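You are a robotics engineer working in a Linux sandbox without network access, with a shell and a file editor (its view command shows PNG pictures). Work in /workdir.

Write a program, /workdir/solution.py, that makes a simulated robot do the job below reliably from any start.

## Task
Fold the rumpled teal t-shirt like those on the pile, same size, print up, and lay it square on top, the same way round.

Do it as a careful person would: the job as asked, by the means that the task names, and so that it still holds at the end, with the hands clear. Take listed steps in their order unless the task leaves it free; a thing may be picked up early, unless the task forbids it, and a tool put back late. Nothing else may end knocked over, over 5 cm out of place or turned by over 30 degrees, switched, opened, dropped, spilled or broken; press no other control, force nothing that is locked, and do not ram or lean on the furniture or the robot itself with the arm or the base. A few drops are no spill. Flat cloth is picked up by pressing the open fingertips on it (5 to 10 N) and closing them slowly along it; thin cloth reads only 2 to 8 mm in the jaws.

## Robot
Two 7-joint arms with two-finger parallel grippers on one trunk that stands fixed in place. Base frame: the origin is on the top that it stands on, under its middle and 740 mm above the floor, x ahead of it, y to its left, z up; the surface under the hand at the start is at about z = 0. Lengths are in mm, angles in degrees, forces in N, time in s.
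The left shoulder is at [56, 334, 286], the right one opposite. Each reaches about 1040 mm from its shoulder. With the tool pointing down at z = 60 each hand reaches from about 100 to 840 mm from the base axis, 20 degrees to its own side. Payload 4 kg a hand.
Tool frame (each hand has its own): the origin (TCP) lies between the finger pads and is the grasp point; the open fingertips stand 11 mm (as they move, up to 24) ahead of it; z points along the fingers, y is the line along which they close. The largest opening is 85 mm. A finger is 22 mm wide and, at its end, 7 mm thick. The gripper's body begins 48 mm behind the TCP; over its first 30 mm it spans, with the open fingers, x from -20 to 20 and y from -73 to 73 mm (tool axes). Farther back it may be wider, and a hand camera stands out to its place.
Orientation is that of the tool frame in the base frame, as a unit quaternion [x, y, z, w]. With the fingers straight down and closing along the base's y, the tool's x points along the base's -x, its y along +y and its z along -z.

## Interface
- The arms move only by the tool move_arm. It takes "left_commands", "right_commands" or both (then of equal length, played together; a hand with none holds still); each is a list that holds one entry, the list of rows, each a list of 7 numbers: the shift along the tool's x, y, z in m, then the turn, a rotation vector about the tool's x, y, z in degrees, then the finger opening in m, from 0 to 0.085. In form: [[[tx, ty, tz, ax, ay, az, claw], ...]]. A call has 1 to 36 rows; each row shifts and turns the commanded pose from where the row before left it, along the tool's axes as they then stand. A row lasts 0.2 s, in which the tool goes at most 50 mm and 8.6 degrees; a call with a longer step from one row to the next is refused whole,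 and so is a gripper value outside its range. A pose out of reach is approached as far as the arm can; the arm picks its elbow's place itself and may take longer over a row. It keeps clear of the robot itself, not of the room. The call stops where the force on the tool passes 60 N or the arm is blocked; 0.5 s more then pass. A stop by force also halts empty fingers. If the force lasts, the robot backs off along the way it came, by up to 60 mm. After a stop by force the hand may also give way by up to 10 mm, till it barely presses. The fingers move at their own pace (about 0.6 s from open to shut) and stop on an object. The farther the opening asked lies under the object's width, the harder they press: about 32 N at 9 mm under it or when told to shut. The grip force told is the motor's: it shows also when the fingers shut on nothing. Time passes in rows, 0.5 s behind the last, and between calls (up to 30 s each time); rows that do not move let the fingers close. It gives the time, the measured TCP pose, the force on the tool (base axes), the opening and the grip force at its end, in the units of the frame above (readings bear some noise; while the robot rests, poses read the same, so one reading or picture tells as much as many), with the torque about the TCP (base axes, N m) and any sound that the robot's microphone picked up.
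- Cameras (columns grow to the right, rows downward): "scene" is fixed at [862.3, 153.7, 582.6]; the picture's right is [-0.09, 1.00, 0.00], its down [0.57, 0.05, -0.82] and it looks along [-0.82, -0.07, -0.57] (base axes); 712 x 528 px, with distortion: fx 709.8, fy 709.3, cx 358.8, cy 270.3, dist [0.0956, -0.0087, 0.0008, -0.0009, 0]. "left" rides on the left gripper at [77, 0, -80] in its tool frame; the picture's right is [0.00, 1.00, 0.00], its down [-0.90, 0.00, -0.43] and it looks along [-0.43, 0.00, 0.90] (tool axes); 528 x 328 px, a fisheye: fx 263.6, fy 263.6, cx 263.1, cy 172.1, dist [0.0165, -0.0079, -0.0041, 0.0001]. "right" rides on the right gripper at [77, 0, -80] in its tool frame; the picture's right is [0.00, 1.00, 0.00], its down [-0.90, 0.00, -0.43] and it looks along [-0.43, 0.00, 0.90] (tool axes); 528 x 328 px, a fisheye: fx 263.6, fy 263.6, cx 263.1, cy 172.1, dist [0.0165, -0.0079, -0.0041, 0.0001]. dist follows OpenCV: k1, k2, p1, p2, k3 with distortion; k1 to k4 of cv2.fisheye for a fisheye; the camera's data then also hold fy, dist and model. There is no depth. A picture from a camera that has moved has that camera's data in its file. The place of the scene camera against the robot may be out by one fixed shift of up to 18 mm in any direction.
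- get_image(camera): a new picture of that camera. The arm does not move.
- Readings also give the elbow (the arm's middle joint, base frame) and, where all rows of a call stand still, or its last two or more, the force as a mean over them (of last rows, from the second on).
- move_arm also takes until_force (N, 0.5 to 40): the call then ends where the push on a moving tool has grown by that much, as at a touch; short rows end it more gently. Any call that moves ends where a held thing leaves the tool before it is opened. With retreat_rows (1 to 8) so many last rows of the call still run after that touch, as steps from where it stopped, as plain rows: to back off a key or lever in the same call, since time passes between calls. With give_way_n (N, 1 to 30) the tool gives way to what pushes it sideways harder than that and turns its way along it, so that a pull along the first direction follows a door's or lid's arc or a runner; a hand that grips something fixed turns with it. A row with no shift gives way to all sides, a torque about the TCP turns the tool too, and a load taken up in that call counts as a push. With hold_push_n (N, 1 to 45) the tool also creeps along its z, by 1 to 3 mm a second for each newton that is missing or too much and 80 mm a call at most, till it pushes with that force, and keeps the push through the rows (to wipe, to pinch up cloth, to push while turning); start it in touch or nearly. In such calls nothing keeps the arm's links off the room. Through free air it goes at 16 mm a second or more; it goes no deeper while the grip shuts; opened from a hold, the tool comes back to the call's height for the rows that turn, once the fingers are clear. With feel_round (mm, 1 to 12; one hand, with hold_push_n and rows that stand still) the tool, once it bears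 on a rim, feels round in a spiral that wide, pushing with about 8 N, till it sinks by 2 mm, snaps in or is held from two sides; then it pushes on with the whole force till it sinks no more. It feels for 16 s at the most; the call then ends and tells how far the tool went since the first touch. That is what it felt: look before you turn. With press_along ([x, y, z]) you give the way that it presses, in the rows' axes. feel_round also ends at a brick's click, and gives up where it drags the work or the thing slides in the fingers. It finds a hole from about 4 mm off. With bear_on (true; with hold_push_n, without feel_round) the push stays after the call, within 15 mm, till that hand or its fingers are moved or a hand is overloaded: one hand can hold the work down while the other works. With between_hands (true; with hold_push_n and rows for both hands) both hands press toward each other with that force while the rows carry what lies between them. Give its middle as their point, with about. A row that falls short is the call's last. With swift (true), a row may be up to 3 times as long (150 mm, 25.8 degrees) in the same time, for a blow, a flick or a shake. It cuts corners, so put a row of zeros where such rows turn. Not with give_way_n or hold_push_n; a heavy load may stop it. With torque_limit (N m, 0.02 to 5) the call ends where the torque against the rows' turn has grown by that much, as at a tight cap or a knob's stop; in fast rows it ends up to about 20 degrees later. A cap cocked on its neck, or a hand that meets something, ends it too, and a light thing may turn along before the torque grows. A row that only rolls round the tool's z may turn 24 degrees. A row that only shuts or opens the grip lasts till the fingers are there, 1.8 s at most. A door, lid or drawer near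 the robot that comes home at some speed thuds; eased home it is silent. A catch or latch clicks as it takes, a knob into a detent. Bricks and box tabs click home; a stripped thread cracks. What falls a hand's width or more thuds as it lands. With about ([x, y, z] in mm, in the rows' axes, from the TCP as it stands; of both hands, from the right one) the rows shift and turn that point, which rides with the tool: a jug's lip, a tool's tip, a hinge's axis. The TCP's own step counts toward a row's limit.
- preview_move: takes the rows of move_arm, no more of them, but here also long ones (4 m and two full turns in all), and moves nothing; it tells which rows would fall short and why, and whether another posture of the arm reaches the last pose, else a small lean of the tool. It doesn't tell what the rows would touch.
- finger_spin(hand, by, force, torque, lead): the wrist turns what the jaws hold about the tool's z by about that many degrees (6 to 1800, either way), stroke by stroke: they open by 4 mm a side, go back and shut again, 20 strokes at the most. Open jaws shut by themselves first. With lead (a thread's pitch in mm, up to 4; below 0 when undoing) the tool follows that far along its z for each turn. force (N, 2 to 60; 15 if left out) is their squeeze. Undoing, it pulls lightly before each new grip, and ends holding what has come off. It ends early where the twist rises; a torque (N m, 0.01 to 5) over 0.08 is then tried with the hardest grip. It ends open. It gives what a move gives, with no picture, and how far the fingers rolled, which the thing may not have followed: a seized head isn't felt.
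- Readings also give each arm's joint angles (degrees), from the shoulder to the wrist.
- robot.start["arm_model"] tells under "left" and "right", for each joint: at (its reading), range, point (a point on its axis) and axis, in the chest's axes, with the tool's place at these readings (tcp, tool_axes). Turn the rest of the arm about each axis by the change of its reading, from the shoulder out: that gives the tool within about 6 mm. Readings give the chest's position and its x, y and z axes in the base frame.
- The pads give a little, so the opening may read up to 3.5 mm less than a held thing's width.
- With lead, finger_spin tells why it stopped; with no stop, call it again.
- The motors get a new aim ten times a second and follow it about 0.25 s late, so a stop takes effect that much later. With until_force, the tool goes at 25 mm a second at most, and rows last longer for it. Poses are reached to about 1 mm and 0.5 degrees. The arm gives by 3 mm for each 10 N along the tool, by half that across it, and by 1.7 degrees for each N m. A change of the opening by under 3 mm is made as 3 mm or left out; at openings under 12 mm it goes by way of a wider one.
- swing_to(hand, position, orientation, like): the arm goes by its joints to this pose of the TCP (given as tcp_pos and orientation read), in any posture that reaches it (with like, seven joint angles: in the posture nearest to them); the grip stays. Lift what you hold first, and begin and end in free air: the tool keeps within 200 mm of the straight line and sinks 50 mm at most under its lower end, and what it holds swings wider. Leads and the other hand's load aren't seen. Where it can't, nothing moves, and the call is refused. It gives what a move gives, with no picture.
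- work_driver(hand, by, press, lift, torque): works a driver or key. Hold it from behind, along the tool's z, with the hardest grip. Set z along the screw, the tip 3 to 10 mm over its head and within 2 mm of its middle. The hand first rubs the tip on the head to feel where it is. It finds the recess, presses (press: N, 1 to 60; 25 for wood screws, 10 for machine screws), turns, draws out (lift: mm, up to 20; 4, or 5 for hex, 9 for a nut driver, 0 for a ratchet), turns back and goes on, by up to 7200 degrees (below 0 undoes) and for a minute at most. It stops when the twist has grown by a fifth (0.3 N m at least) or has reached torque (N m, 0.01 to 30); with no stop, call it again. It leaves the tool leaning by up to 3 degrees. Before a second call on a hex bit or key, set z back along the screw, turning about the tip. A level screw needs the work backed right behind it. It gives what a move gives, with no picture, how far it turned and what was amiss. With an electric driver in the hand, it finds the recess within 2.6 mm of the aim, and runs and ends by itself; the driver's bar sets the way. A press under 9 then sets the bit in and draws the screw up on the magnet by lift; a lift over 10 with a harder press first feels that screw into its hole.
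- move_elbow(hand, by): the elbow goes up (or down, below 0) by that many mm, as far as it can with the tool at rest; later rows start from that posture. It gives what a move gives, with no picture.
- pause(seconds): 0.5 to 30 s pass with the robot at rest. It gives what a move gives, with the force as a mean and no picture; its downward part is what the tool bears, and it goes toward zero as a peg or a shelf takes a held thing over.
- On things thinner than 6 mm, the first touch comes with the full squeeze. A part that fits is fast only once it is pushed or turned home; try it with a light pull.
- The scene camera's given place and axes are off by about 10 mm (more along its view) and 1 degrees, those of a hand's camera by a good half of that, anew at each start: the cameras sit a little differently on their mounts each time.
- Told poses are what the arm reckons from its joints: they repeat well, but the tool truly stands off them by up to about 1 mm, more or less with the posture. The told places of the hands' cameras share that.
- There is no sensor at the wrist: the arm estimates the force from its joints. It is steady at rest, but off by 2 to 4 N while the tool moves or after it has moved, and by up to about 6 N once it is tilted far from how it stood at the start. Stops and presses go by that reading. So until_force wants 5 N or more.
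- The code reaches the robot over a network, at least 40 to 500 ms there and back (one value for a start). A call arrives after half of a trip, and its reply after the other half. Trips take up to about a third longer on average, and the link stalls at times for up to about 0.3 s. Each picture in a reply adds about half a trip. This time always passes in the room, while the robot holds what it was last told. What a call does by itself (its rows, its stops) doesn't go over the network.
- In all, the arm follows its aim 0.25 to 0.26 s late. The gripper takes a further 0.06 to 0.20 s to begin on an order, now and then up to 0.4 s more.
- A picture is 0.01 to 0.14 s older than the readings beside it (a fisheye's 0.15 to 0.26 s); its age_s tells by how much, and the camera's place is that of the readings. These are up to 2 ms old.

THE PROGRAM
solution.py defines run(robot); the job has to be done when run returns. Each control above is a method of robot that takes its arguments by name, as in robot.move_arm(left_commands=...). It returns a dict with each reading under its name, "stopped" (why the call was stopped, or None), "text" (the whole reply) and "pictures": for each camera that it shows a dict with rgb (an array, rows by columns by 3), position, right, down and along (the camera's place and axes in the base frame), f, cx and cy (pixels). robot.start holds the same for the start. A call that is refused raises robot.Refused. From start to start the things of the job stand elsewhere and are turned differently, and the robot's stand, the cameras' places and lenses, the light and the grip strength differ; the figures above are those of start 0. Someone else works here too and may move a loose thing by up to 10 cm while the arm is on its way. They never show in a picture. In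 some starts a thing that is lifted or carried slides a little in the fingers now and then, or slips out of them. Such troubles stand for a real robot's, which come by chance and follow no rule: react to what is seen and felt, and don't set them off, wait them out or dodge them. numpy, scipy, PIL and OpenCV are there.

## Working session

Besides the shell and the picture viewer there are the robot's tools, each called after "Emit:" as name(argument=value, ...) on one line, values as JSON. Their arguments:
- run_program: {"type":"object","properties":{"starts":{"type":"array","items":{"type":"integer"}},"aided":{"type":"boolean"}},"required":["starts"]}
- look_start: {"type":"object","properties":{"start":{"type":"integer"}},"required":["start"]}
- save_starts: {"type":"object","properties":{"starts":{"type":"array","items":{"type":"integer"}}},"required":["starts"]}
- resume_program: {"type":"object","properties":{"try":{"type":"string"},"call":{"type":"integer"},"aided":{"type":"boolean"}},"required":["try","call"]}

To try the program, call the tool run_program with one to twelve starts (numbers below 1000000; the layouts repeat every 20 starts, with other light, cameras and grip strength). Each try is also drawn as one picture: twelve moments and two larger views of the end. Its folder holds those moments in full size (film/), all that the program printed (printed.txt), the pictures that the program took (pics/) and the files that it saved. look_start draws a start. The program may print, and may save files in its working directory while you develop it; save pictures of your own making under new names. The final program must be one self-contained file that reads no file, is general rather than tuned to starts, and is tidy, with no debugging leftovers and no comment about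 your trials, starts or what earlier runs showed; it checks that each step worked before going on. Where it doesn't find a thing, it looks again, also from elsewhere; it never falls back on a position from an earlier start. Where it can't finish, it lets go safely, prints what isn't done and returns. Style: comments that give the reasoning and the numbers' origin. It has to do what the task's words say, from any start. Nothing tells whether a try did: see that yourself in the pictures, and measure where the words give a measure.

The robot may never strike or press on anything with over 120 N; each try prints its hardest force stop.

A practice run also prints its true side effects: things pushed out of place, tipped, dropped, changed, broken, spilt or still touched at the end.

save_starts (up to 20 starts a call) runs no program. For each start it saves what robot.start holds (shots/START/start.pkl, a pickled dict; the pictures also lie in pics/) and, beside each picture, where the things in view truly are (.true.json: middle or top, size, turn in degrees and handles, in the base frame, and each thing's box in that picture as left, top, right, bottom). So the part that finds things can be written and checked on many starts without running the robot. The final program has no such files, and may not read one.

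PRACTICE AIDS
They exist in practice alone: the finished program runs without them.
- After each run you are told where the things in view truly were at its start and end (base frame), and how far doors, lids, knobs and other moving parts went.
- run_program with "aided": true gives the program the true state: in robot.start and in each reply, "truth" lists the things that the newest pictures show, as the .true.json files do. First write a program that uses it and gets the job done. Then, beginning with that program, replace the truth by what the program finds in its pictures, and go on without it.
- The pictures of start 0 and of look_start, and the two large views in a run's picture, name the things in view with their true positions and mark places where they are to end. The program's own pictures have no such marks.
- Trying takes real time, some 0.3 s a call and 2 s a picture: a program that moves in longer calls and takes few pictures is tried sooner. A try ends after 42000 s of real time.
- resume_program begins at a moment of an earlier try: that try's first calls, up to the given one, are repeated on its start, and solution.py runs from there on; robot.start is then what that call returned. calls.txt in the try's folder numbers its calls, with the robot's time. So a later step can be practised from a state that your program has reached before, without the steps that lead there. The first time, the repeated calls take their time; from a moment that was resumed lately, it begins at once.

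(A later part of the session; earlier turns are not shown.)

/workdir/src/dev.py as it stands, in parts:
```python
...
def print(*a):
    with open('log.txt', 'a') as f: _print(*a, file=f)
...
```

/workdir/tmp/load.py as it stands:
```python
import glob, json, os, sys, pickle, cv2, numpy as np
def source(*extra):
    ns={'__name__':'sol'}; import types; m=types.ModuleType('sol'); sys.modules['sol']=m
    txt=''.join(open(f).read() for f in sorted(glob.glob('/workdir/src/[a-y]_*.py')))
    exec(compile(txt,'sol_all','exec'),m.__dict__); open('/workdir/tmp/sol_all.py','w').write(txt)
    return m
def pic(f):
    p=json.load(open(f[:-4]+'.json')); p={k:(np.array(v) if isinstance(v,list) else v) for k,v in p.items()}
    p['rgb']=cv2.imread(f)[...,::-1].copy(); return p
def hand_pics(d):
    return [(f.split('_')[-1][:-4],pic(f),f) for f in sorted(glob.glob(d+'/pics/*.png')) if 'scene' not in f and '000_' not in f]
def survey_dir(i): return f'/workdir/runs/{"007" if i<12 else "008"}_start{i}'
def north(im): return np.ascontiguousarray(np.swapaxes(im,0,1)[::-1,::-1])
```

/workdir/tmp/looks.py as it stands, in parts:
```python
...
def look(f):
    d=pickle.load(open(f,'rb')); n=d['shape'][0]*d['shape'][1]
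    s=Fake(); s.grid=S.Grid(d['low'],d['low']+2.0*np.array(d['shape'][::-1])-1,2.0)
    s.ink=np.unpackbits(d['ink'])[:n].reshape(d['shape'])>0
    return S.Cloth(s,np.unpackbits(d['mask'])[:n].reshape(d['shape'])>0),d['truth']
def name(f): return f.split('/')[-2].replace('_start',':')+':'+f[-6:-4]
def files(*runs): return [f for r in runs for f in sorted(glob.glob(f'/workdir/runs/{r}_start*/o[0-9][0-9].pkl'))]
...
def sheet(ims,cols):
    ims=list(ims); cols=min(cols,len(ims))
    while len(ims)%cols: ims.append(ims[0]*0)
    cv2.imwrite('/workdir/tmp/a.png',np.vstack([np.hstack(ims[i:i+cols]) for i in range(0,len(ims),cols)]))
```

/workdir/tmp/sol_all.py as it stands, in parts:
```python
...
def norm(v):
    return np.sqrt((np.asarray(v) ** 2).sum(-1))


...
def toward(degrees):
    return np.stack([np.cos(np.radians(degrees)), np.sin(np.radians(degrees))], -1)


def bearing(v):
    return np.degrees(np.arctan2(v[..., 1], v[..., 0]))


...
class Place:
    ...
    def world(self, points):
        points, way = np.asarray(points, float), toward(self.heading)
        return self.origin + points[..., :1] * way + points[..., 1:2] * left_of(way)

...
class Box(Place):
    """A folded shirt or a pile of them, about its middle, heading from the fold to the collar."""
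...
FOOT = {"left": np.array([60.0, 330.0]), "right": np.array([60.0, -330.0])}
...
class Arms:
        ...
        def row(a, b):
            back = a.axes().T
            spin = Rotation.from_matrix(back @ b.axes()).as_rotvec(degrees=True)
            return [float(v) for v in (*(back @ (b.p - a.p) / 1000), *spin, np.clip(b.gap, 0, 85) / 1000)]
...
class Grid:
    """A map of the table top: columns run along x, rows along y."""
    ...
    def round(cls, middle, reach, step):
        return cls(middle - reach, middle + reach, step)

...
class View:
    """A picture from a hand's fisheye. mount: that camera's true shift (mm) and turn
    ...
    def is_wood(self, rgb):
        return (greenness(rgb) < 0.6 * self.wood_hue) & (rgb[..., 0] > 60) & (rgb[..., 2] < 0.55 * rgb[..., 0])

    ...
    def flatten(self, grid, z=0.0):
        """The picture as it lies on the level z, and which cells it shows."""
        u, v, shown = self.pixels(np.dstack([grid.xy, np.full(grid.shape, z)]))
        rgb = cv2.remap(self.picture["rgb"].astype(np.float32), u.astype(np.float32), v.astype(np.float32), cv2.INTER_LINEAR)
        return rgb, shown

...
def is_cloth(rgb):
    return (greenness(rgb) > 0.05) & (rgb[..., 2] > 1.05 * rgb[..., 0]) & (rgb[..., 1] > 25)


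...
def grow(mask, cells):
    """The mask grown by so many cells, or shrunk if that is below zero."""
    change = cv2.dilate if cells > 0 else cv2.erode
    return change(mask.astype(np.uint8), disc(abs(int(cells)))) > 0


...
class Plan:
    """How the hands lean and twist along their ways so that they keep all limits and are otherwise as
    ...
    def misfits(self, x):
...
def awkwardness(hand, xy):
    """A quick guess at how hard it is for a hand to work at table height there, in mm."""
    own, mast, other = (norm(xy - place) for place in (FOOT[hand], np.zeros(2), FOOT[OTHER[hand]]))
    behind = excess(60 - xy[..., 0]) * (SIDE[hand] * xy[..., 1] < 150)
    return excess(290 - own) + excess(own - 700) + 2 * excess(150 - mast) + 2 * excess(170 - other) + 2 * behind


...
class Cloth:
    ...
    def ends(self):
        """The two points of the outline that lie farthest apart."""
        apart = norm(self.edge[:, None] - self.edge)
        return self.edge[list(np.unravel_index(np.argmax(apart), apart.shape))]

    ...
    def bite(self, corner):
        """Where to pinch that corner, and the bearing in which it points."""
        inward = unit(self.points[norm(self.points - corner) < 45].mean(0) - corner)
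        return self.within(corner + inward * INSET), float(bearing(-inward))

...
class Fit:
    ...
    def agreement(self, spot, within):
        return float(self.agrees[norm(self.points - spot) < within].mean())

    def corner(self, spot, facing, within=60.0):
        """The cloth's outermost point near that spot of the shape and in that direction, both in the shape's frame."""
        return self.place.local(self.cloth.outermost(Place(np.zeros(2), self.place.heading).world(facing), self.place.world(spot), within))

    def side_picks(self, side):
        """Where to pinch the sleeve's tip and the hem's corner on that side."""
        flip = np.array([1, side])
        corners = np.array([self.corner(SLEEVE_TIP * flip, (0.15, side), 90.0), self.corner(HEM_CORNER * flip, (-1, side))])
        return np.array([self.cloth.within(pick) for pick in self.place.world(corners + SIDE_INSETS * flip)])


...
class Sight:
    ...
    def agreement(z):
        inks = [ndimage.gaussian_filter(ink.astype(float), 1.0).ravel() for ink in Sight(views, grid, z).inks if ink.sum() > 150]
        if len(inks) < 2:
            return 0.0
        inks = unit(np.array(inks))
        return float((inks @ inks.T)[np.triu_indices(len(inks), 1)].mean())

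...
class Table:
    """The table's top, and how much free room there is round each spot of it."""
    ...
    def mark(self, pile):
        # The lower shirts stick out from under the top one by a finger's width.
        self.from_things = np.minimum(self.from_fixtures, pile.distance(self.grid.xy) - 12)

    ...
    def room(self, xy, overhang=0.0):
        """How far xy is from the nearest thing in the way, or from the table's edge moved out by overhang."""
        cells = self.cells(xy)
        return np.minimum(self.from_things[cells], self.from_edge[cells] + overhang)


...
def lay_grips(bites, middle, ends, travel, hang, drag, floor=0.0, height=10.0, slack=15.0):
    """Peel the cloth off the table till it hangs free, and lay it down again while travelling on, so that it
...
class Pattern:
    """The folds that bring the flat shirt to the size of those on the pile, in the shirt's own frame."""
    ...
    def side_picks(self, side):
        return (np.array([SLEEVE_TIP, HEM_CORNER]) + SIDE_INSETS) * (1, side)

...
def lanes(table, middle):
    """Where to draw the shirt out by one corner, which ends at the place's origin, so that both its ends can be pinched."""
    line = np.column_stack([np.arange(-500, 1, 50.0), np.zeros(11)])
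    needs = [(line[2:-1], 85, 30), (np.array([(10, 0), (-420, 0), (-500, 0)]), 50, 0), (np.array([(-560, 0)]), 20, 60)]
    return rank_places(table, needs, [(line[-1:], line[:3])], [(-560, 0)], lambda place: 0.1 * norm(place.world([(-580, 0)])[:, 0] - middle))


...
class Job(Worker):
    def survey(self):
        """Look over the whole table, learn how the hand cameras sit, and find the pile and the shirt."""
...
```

View /workdir/tmp/a.png

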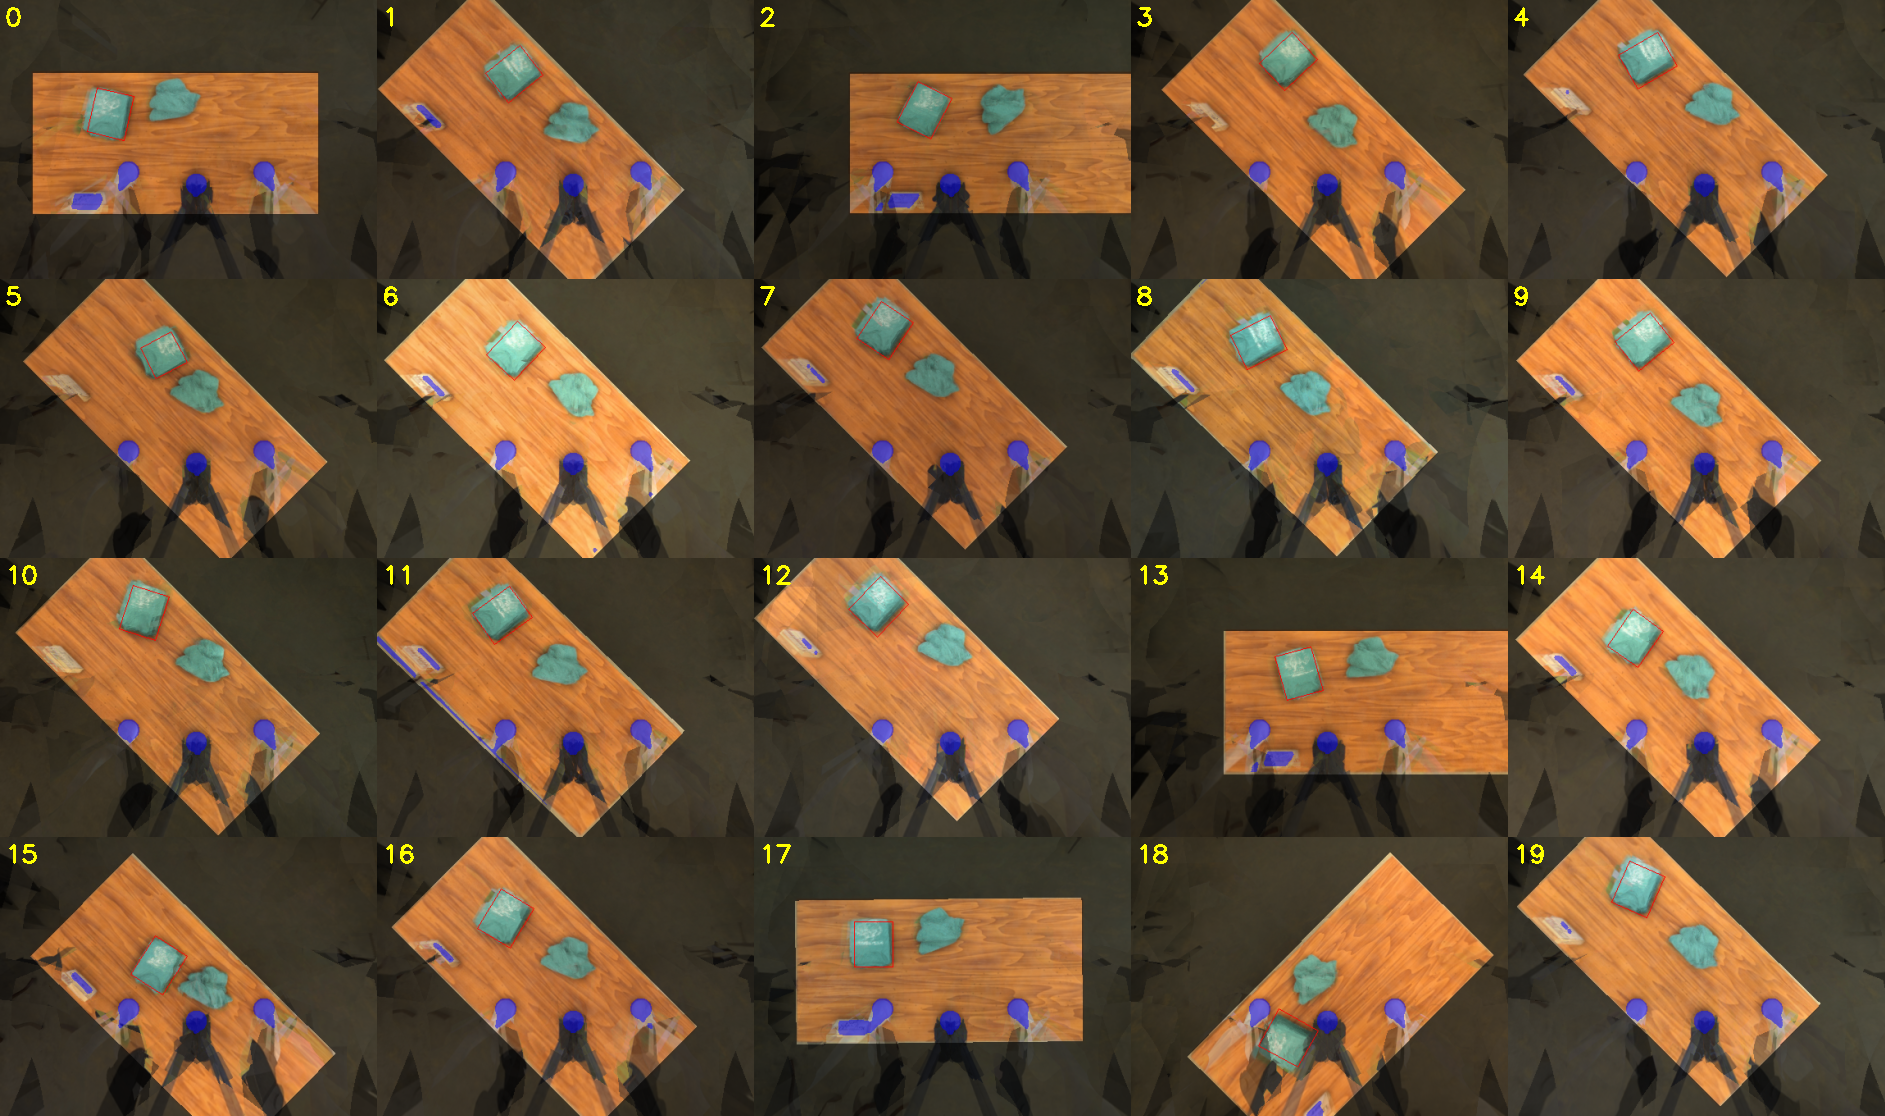

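```bash
cd /workdir && cat > tmp/t12.py <<'EOF'
import sys; sys.path.insert(0,'tmp')
from load import *
S=source(); M=pickle.load(open('tmp/mounts.pkl','rb')); ims=[]
for i,c in ((3,(332,545)),(5,(367,580)),(10,(367,651)),(4,(403,615))):
    vs=[S.View(p[0],p[1],M[i]['mounts'][p[0]]) for p in hand_pics(survey_dir(i))]
    g=S.Grid.round(np.array(c,float),150,2.); row=[]
    for v in vs:
        rgb,sh=v.flatten(g,20.)
        if sh[75,75]:
            im=rgb[...,::-1].astype(np.uint8).copy(); im[~sh]=0
            cs=cv2.findContours((v.is_wood(rgb)&sh).astype(np.uint8),cv2.RETR_LIST,cv2.CHAIN_APPROX_NONE)[0]
            im2=im.copy(); cv2.drawContours(im2,cs,-1,(255,0,0),1); row.append(cv2.resize(north(im2),(225,225)))
    ims.append(np.hstack((row+[row[0]*0]*8)[:7]))
cv2.imwrite('tmp/a.png',np.vstack(ims))
print([t for t in json.load(open(glob.glob('shots/1/pics/*scene*.true.json')[0])) ] if 0 else '')
for f in glob.glob('shots/1/pics/*.true.json'):
    d=json.load(open(f)); d=d if isinstance(d,list) else d.get('things',d)
    for t in d:
        if 'sign' in str(t): print(t)
EOF
python3 tmp/t12.py
```

```text
{'name': 'size sign', 'centre': [332.0, 686.0, 45.0], 'size': [160.0, 30.0, 90.0], 'yaw': 45.0, 'tilt': 0, 'foot_top_z': [0.0, 90.0]}
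{'name': 'size sign', 'centre': [332.0, 686.0, 45.0], 'size': [160.0, 30.0, 90.0], 'yaw': 45.0, 'tilt': 0, 'foot_top_z': [0.0, 90.0]}
{'name': 'size sign', 'centre': [332.0, 686.0, 45.0], 'size': [160.0, 30.0, 90.0], 'yaw': 45.0, 'tilt': 0, 'foot_top_z': [0.0, 90.0], 'box': [416, -48, 529, 96]}
```

View /workdir/tmp/a.png

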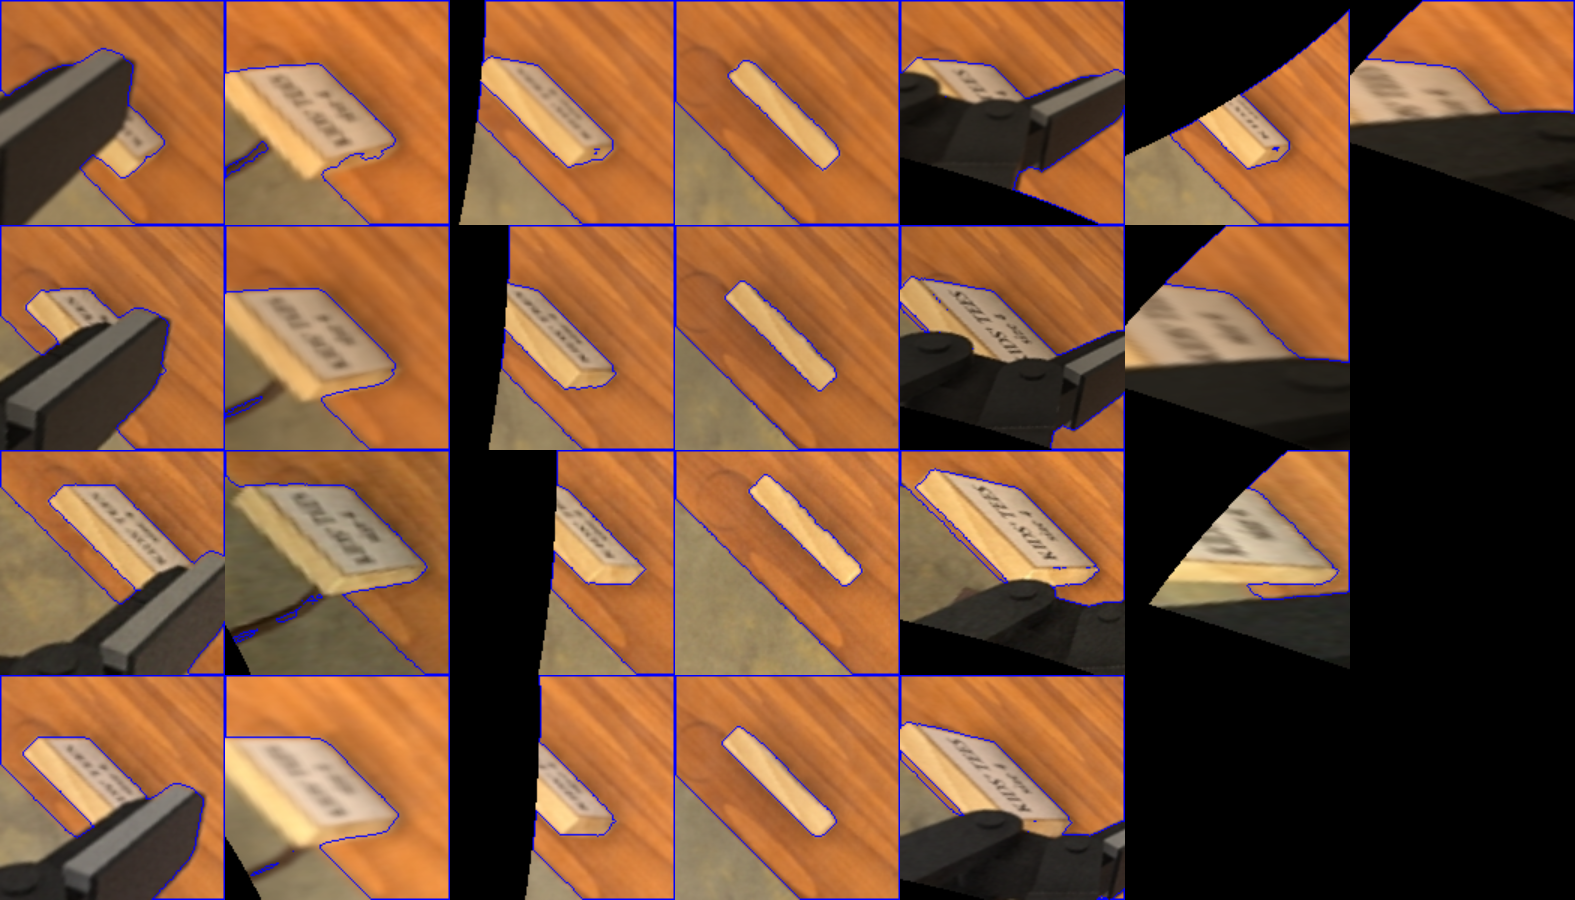

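```bash
cd /workdir && for s in 2 4 7; do grep -B2 "came up empty" runs/014_start$s/log.txt | head -1 | cut -c1-200; done; grep -h "move_arm" runs/014_start*/log.txt | python3 -c "
import sys,re
for l in sys.stdin:
    m=re.findall(r'([lr]) \[(-?\d+),(-?\d+),(-?\d+)\] F\[(-?\d+),(-?\d+),(-?\d+)\] w([\d.]+)/(\d+)',l)
    for h,x,y,z,fx,fy,fz,w,g in m:
        if int(z)<40 and float(w)<20 and int(fz)>3 or (int(z)<30 and float(w)<20): print(f'{fz}N:{w}',end=' ')
"; cat > tmp/rejob.py <<'EOF'
from looks import *
def job(run,s):
    d=f'/workdir/runs/{run}_start{s}'; sv=pickle.load(open(d+'/survey.pkl','rb'))
    j=S.Job.__new__(S.Job); j.mounts=sv['mounts']; j.pile=S.Box(**sv['pile'])
    j.table=S.Table([S.View(p[0],p[1],j.mounts[p[0]]) for p in hand_pics(d)[:10]]); j.table.mark(j.pile); j.pattern=S.Pattern(j.pile); j.sites={}; j.drawn=None
    return j
EOF
cd tmp; python3 - <<'EOF'
from rejob import *
j=job('014',2); c,t=look('/workdir/runs/014_start2/o06.pkl')
for cost,l in S.itertools.islice(S.lanes(j.table,c.middle),6): print(round(cost),l.origin,l.heading,l.world((-560,0)))
for e in c.ends(): print(c.bite(e), j.table.room(c.bite(e)[0]+36*S.toward(c.bite(e)[1])))
EOF
```

```text
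  #68 move_arm t=178.6 real=521 | l [443,-124,27] F[0,4,6] w0.0/12 q[48,55,-3,72,3,53,140] | r [331,-558,29] F[-1,-3,14] w3.8/12 q[-39,35,1,125,-1,20,24]
  #50 move_arm t=130.3 real=329 | l [313,481,28] F[-1,3,9] w0.0/1 q[-28,33,2,132,0,19,20] | r [341,72,27] F[0,-3,7] w2.6/25 q[53,45,-3,97,4,38,126]
  #167 move_arm t=492.3 real=1159 | l [471,265,26] F[1,1,5] w0.0/4 q[10,39,0,112,3,30,39]
5N:4.5 9N:2.4 8N:2.4 12N:3.2 8N:3.2 4N:2.4 12N:1.9 10N:3.2 5N:1.9 8N:2.4 7N:1.9 8N:2.9 10N:2.4 6N:4.8 4N:2.7 7N:2.4 6N:2.4 7N:2.4 5N:2.7 4N:2.9 4N:2.6 11N:1.9 4N:1.9 7N:2.9 4N:2.6 3N:3.5 8N:1.9 3N:4.5 8N:1.9 3N:4.5 6N:1.9 6N:1.9 10N:2.9 11N:1.6 18N:6.7 13N:7.0 6N:6.0 8N:2.4 9N:3.6 5N:2.4 8N:2.4 8N:2.4 5N:2.4 4N:2.4 4N:2.0 3N:2.7 5N:2.7 5N:2.7 3N:2.7 7N:3.5 5N:2.6 6N:0.0 14N:3.8 8N:2.9 8N:1.9 10N:3.5 7N:2.9 6N:2.9 7N:2.6 2N:1.9 12N:2.6 4N:2.6 6N:1.9 4N:2.6 4N:3.2 3N:1.9 3N:2.9 4N:3.8 5N:2.6 3N:3.5 4N:3.2 6N:3.5 4N:2.9 12N:7.0 12N:6.1 6N:4.8 9N:0.0 7N:2.6 6N:2.9 9N:2.6 7N:1.6 5N:2.9 6N:2.6 9N:2.6 7N:3.2 6N:2.6 11N:3.2 4N:1.9 8N:2.9 5N:1.9 7N:2.3 8N:2.0 6N:3.2 6N:2.4 4N:2.4 6N:2.4 8N:2.8 4N:3.6 5N:2.4 4N:2.0 9N:3.2 7N:2.8 7N:2.0 2N:2.0 6N:2.9 4N:2.9 9N:3.3 6N:2.0 6N:2.4 8N:2.9 7N:2.4 4N:2.4 4N:3.5 8N:2.9 3N:2.4 4N:2.0 7N:2.9 5N:0.0 14N:2.4 18N:2.9 6N:2.9 10N:2.9 8N:3.5 5N:3.3 4N:2.4 11N:3.5 8N:2.4 5N:2.4 10N:3.3 12N:2.8 11N:2.8 11N:3.2 10N:2.8 11N:2.0 7N:2.0 10N:4.4 10N:2.4 7N:2.8 10N:2.4 11N:3.6 5N:2.4 8N:3.6 5N:3.6 17N:6.8 11N:7.2 13N:3.2 6N:3.6 9N:3.2 9N:3.2 6N:2.9 10N:3.2 9N:3.2 10N:2.9 12N:3.2 7N:3.2 7N:3.2 8N:2.9 2N:2.5 8N:4.8 14 [ 156. -736.] 258.0 [ 272. -188.]
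15 [ 300. -736.] 276.0 [ 241. -179.]
15 [ 204. -736.] 264.0 [ 263. -179.]
15 [ 252. -736.] 270.0 [ 252. -176.]
16 [  92. -704.] 246.0 [ 320. -192.]
16 [ 364. -720.] 282.0 [ 248. -172.]
(array([ 347., -503.]), -32.39737400459134) 163.99999999999997
(array([  71., -141.]), 154.87934814882007) 77.12009913255179
```

```bash
cd /workdir/tmp; python3 - <<'EOF'
from rejob import *
j=job('014',2); c,t=look('/workdir/runs/014_start2/o06.pkl'); print(c.middle)
l=next(S.lanes(j.table,c.middle))[1]
for e in c.ends():
    b=c.bite(e)
    for grips in S.lay_grips([b],c.middle,[l.origin],l.heading,hang=510.,drag=50.,slack=20.):
        for h,g in grips.items():
            roll=g.out-S.bearing(g.way[:,:2]-S.FOOT[h]); print(h,roll, S.awkwardness(h,g.way[:,:2]).max())
            for k in range(-9,10,2):
                if abs(roll[0]+90*k)<210 and np.abs(roll+90*k).max()<230:
                    p=S.Plan(grips,{h:k},j.pile); f=p.misfits(p.x[None])[1][0]; print('  ',k,round(p.fault),[(int(i//8),int(i%8),round(f[i])) for i in np.nonzero(f>3)[0]])
EOF
```

```text
[ 250. -308.]
left [ 39.  39.  32.  18.   5. -18. -34. -32. -27. -22. -19. -18. -17.] 370.3139726267241
   -1 85 [(12, 1, 27), (12, 7, 8), (13, 1, 60), (13, 3, 3), (13, 5, 10), (13, 7, 33), (14, 1, 69), (14, 6, 13), (14, 7, 85), (15, 1, 6), (15, 3, 15)]
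   1 58 [(12, 1, 18), (12, 7, 5), (13, 1, 58), (13, 3, 4), (13, 7, 18), (14, 1, 35), (14, 6, 3), (14, 7, 12), (15, 3, 18)]
right [  -1.   -6.  -24.  -57.  -84. -114. -136. -128.  -95.  -55.  -35.  -28.
  -25.] 111.06992540734063
   -1 11 [(5, 2, 3), (5, 4, 11)]
   1 11 [(5, 4, 11)]
left [244. 240. 227. 206. 188. 163. 146. 148. 153. 158. 161. 162. 163.] 370.3139726267241
   -3 61 [(11, 5, 5), (12, 1, 24), (12, 7, 8), (13, 1, 61), (13, 5, 9), (13, 7, 31), (14, 1, 36), (14, 7, 12), (15, 3, 15)]
   -1 58 [(12, 1, 18), (12, 7, 5), (13, 1, 58), (13, 3, 4), (13, 7, 18), (14, 1, 36), (14, 6, 3), (14, 7, 12), (15, 3, 18)]
right [ 68.  78.  93. 103.  99.  67.  44.  52.  85. 125. 145. 152. 155.] 128.0281358794842
   -3 10 [(5, 2, 3), (5, 4, 10), (15, 0, 3)]
   -1 11 [(5, 2, 3), (5, 4, 11)]
```

```bash
cd /workdir/tmp; cat > t13.py <<'EOF'
from looks import *
rows=[]; last=0
for f in files(*sys.argv[1:]):
    c,t=look(f)
    if abs(c.area-last)<400: continue
    last=c.area; oc=np.array(t['own_corners'])[:,:2]
    for fit in c.fit(S.OUTLINE)[:1]:
      for s in (1,-1):
        fl=np.array([1,s]); a=fit.corner(S.SLEEVE_TIP*fl,(0.15,s),90.); b=fit.corner(S.HEM_CORNER*fl,(-1,s))
        da,db=S.norm(a-S.SLEEVE_TIP*fl),S.norm(b-S.HEM_CORNER*fl)
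        p=fit.side_picks(s); err=min(max(S.norm(p[0]-oc[j]),S.norm(p[1]-oc[i])) for i,j in ((0,3),(1,2)))
        if da<70 and db<70 and fit.score>330 and c.area<130000:
            rows.append((round(fit.score),f"{name(f)[4:]} {s:2d} sc {fit.score:.0f} A {c.area/1e3:.0f} d {da:.0f} {db:.0f} ag {fit.agreement(S.SLEEVE_TIP*fl,75):.1f} {fit.agreement(np.array([125,155*s]),110):.1f} {fit.agreement(S.HEM_CORNER*fl,75):.1f} err {err:.0f}"))
for r in sorted(rows): print(r[1])
EOF
python3 t13.py 014
cat > t14.py <<'EOF'
from looks import *
from scipy import ndimage as N
ims=[]
for f in files(*sys.argv[1:]):
    c,t=look(f)
    if c.area<125000: continue
    im=cv2.imread(f[:-3]+'png')[...,::-1].astype(np.float32); m=S.grow(S.is_cloth(im),-8); L=np.log(im[...,1]+1)
    bl=lambda s: N.gaussian_filter(L*m,s)/(N.gaussian_filter(m*1.,s)+1e-6)
    band=(bl(5)-bl(20))*m
    o=np.clip(128+band*1500,0,255).astype(np.uint8); o=cv2.resize(np.dstack([o]*3),(230,230)); v=np.abs(band[m])
    cv2.putText(o,f"{name(f)[4:]} {np.percentile(v,95)*100:.1f} {t['top_z']:.0f}",(3,14),0,0.5,(0,255,255),1); ims.append(o)
sheet(ims,8)
EOF
python3 t14.py 014
```

```text
3:03 -1 sc 511 A 83 d 11 16 ag 0.7 0.9 0.4 err 26
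0:06 -1 sc 534 A 86 d 8 43 ag 0.8 0.5 0.1 err 20
8:05 -1 sc 661 A 90 d 11 17 ag 0.7 0.9 0.6 err 33
7:13  1 sc 697 A 87 d 36 8 ag 0.2 1.0 0.8 err 27
0:08 -1 sc 742 A 88 d 5 29 ag 0.8 0.7 0.2 err 25
11:03 -1 sc 760 A 93 d 17 12 ag 0.5 0.9 0.8 err 24
11:07 -1 sc 762 A 86 d 5 35 ag 0.8 0.5 0.2 err 29
4:07 -1 sc 764 A 88 d 8 22 ag 0.8 0.9 0.4 err 23
7:17  1 sc 766 A 88 d 6 23 ag 0.9 0.9 0.3 err 25
7:05  1 sc 769 A 91 d 18 6 ag 0.7 1.0 0.9 err 24
3:08 -1 sc 770 A 103 d 10 10 ag 0.7 0.9 0.8 err 29
7:03 -1 sc 770 A 96 d 17 7 ag 0.5 1.0 0.8 err 23
7:15  1 sc 770 A 87 d 6 25 ag 0.9 0.9 0.3 err 24
6:05 -1 sc 792 A 105 d 3 13 ag 0.8 0.9 0.8 err 32
8:07 -1 sc 795 A 108 d 11 7 ag 0.6 0.9 0.9 err 33
11:09 -1 sc 803 A 95 d 7 26 ag 0.8 0.7 0.3 err 26
7:07 -1 sc 806 A 108 d 6 6 ag 0.8 0.8 0.9 err 24
10:07 -1 sc 809 A 104 d 5 5 ag 0.9 1.0 1.0 err 31
6:03  1 sc 826 A 113 d 22 3 ag 0.4 0.9 0.9 err 27
6:03 -1 sc 826 A 113 d 41 13 ag 0.2 0.9 0.8 err 30
10:05 -1 sc 849 A 103 d 9 21 ag 0.7 0.9 0.5 err 24
3:06  1 sc 866 A 121 d 24 4 ag 0.3 0.9 0.8 err 28
3:06 -1 sc 866 A 121 d 28 1 ag 0.3 0.9 1.0 err 32
9:09 -1 sc 915 A 118 d 10 21 ag 0.6 0.9 0.5 err 27
4:09  1 sc 1044 A 130 d 2 10 ag 0.7 0.9 0.8 err 25
4:09 -1 sc 1044 A 130 d 4 8 ag 0.9 0.8 0.7 err 15
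```

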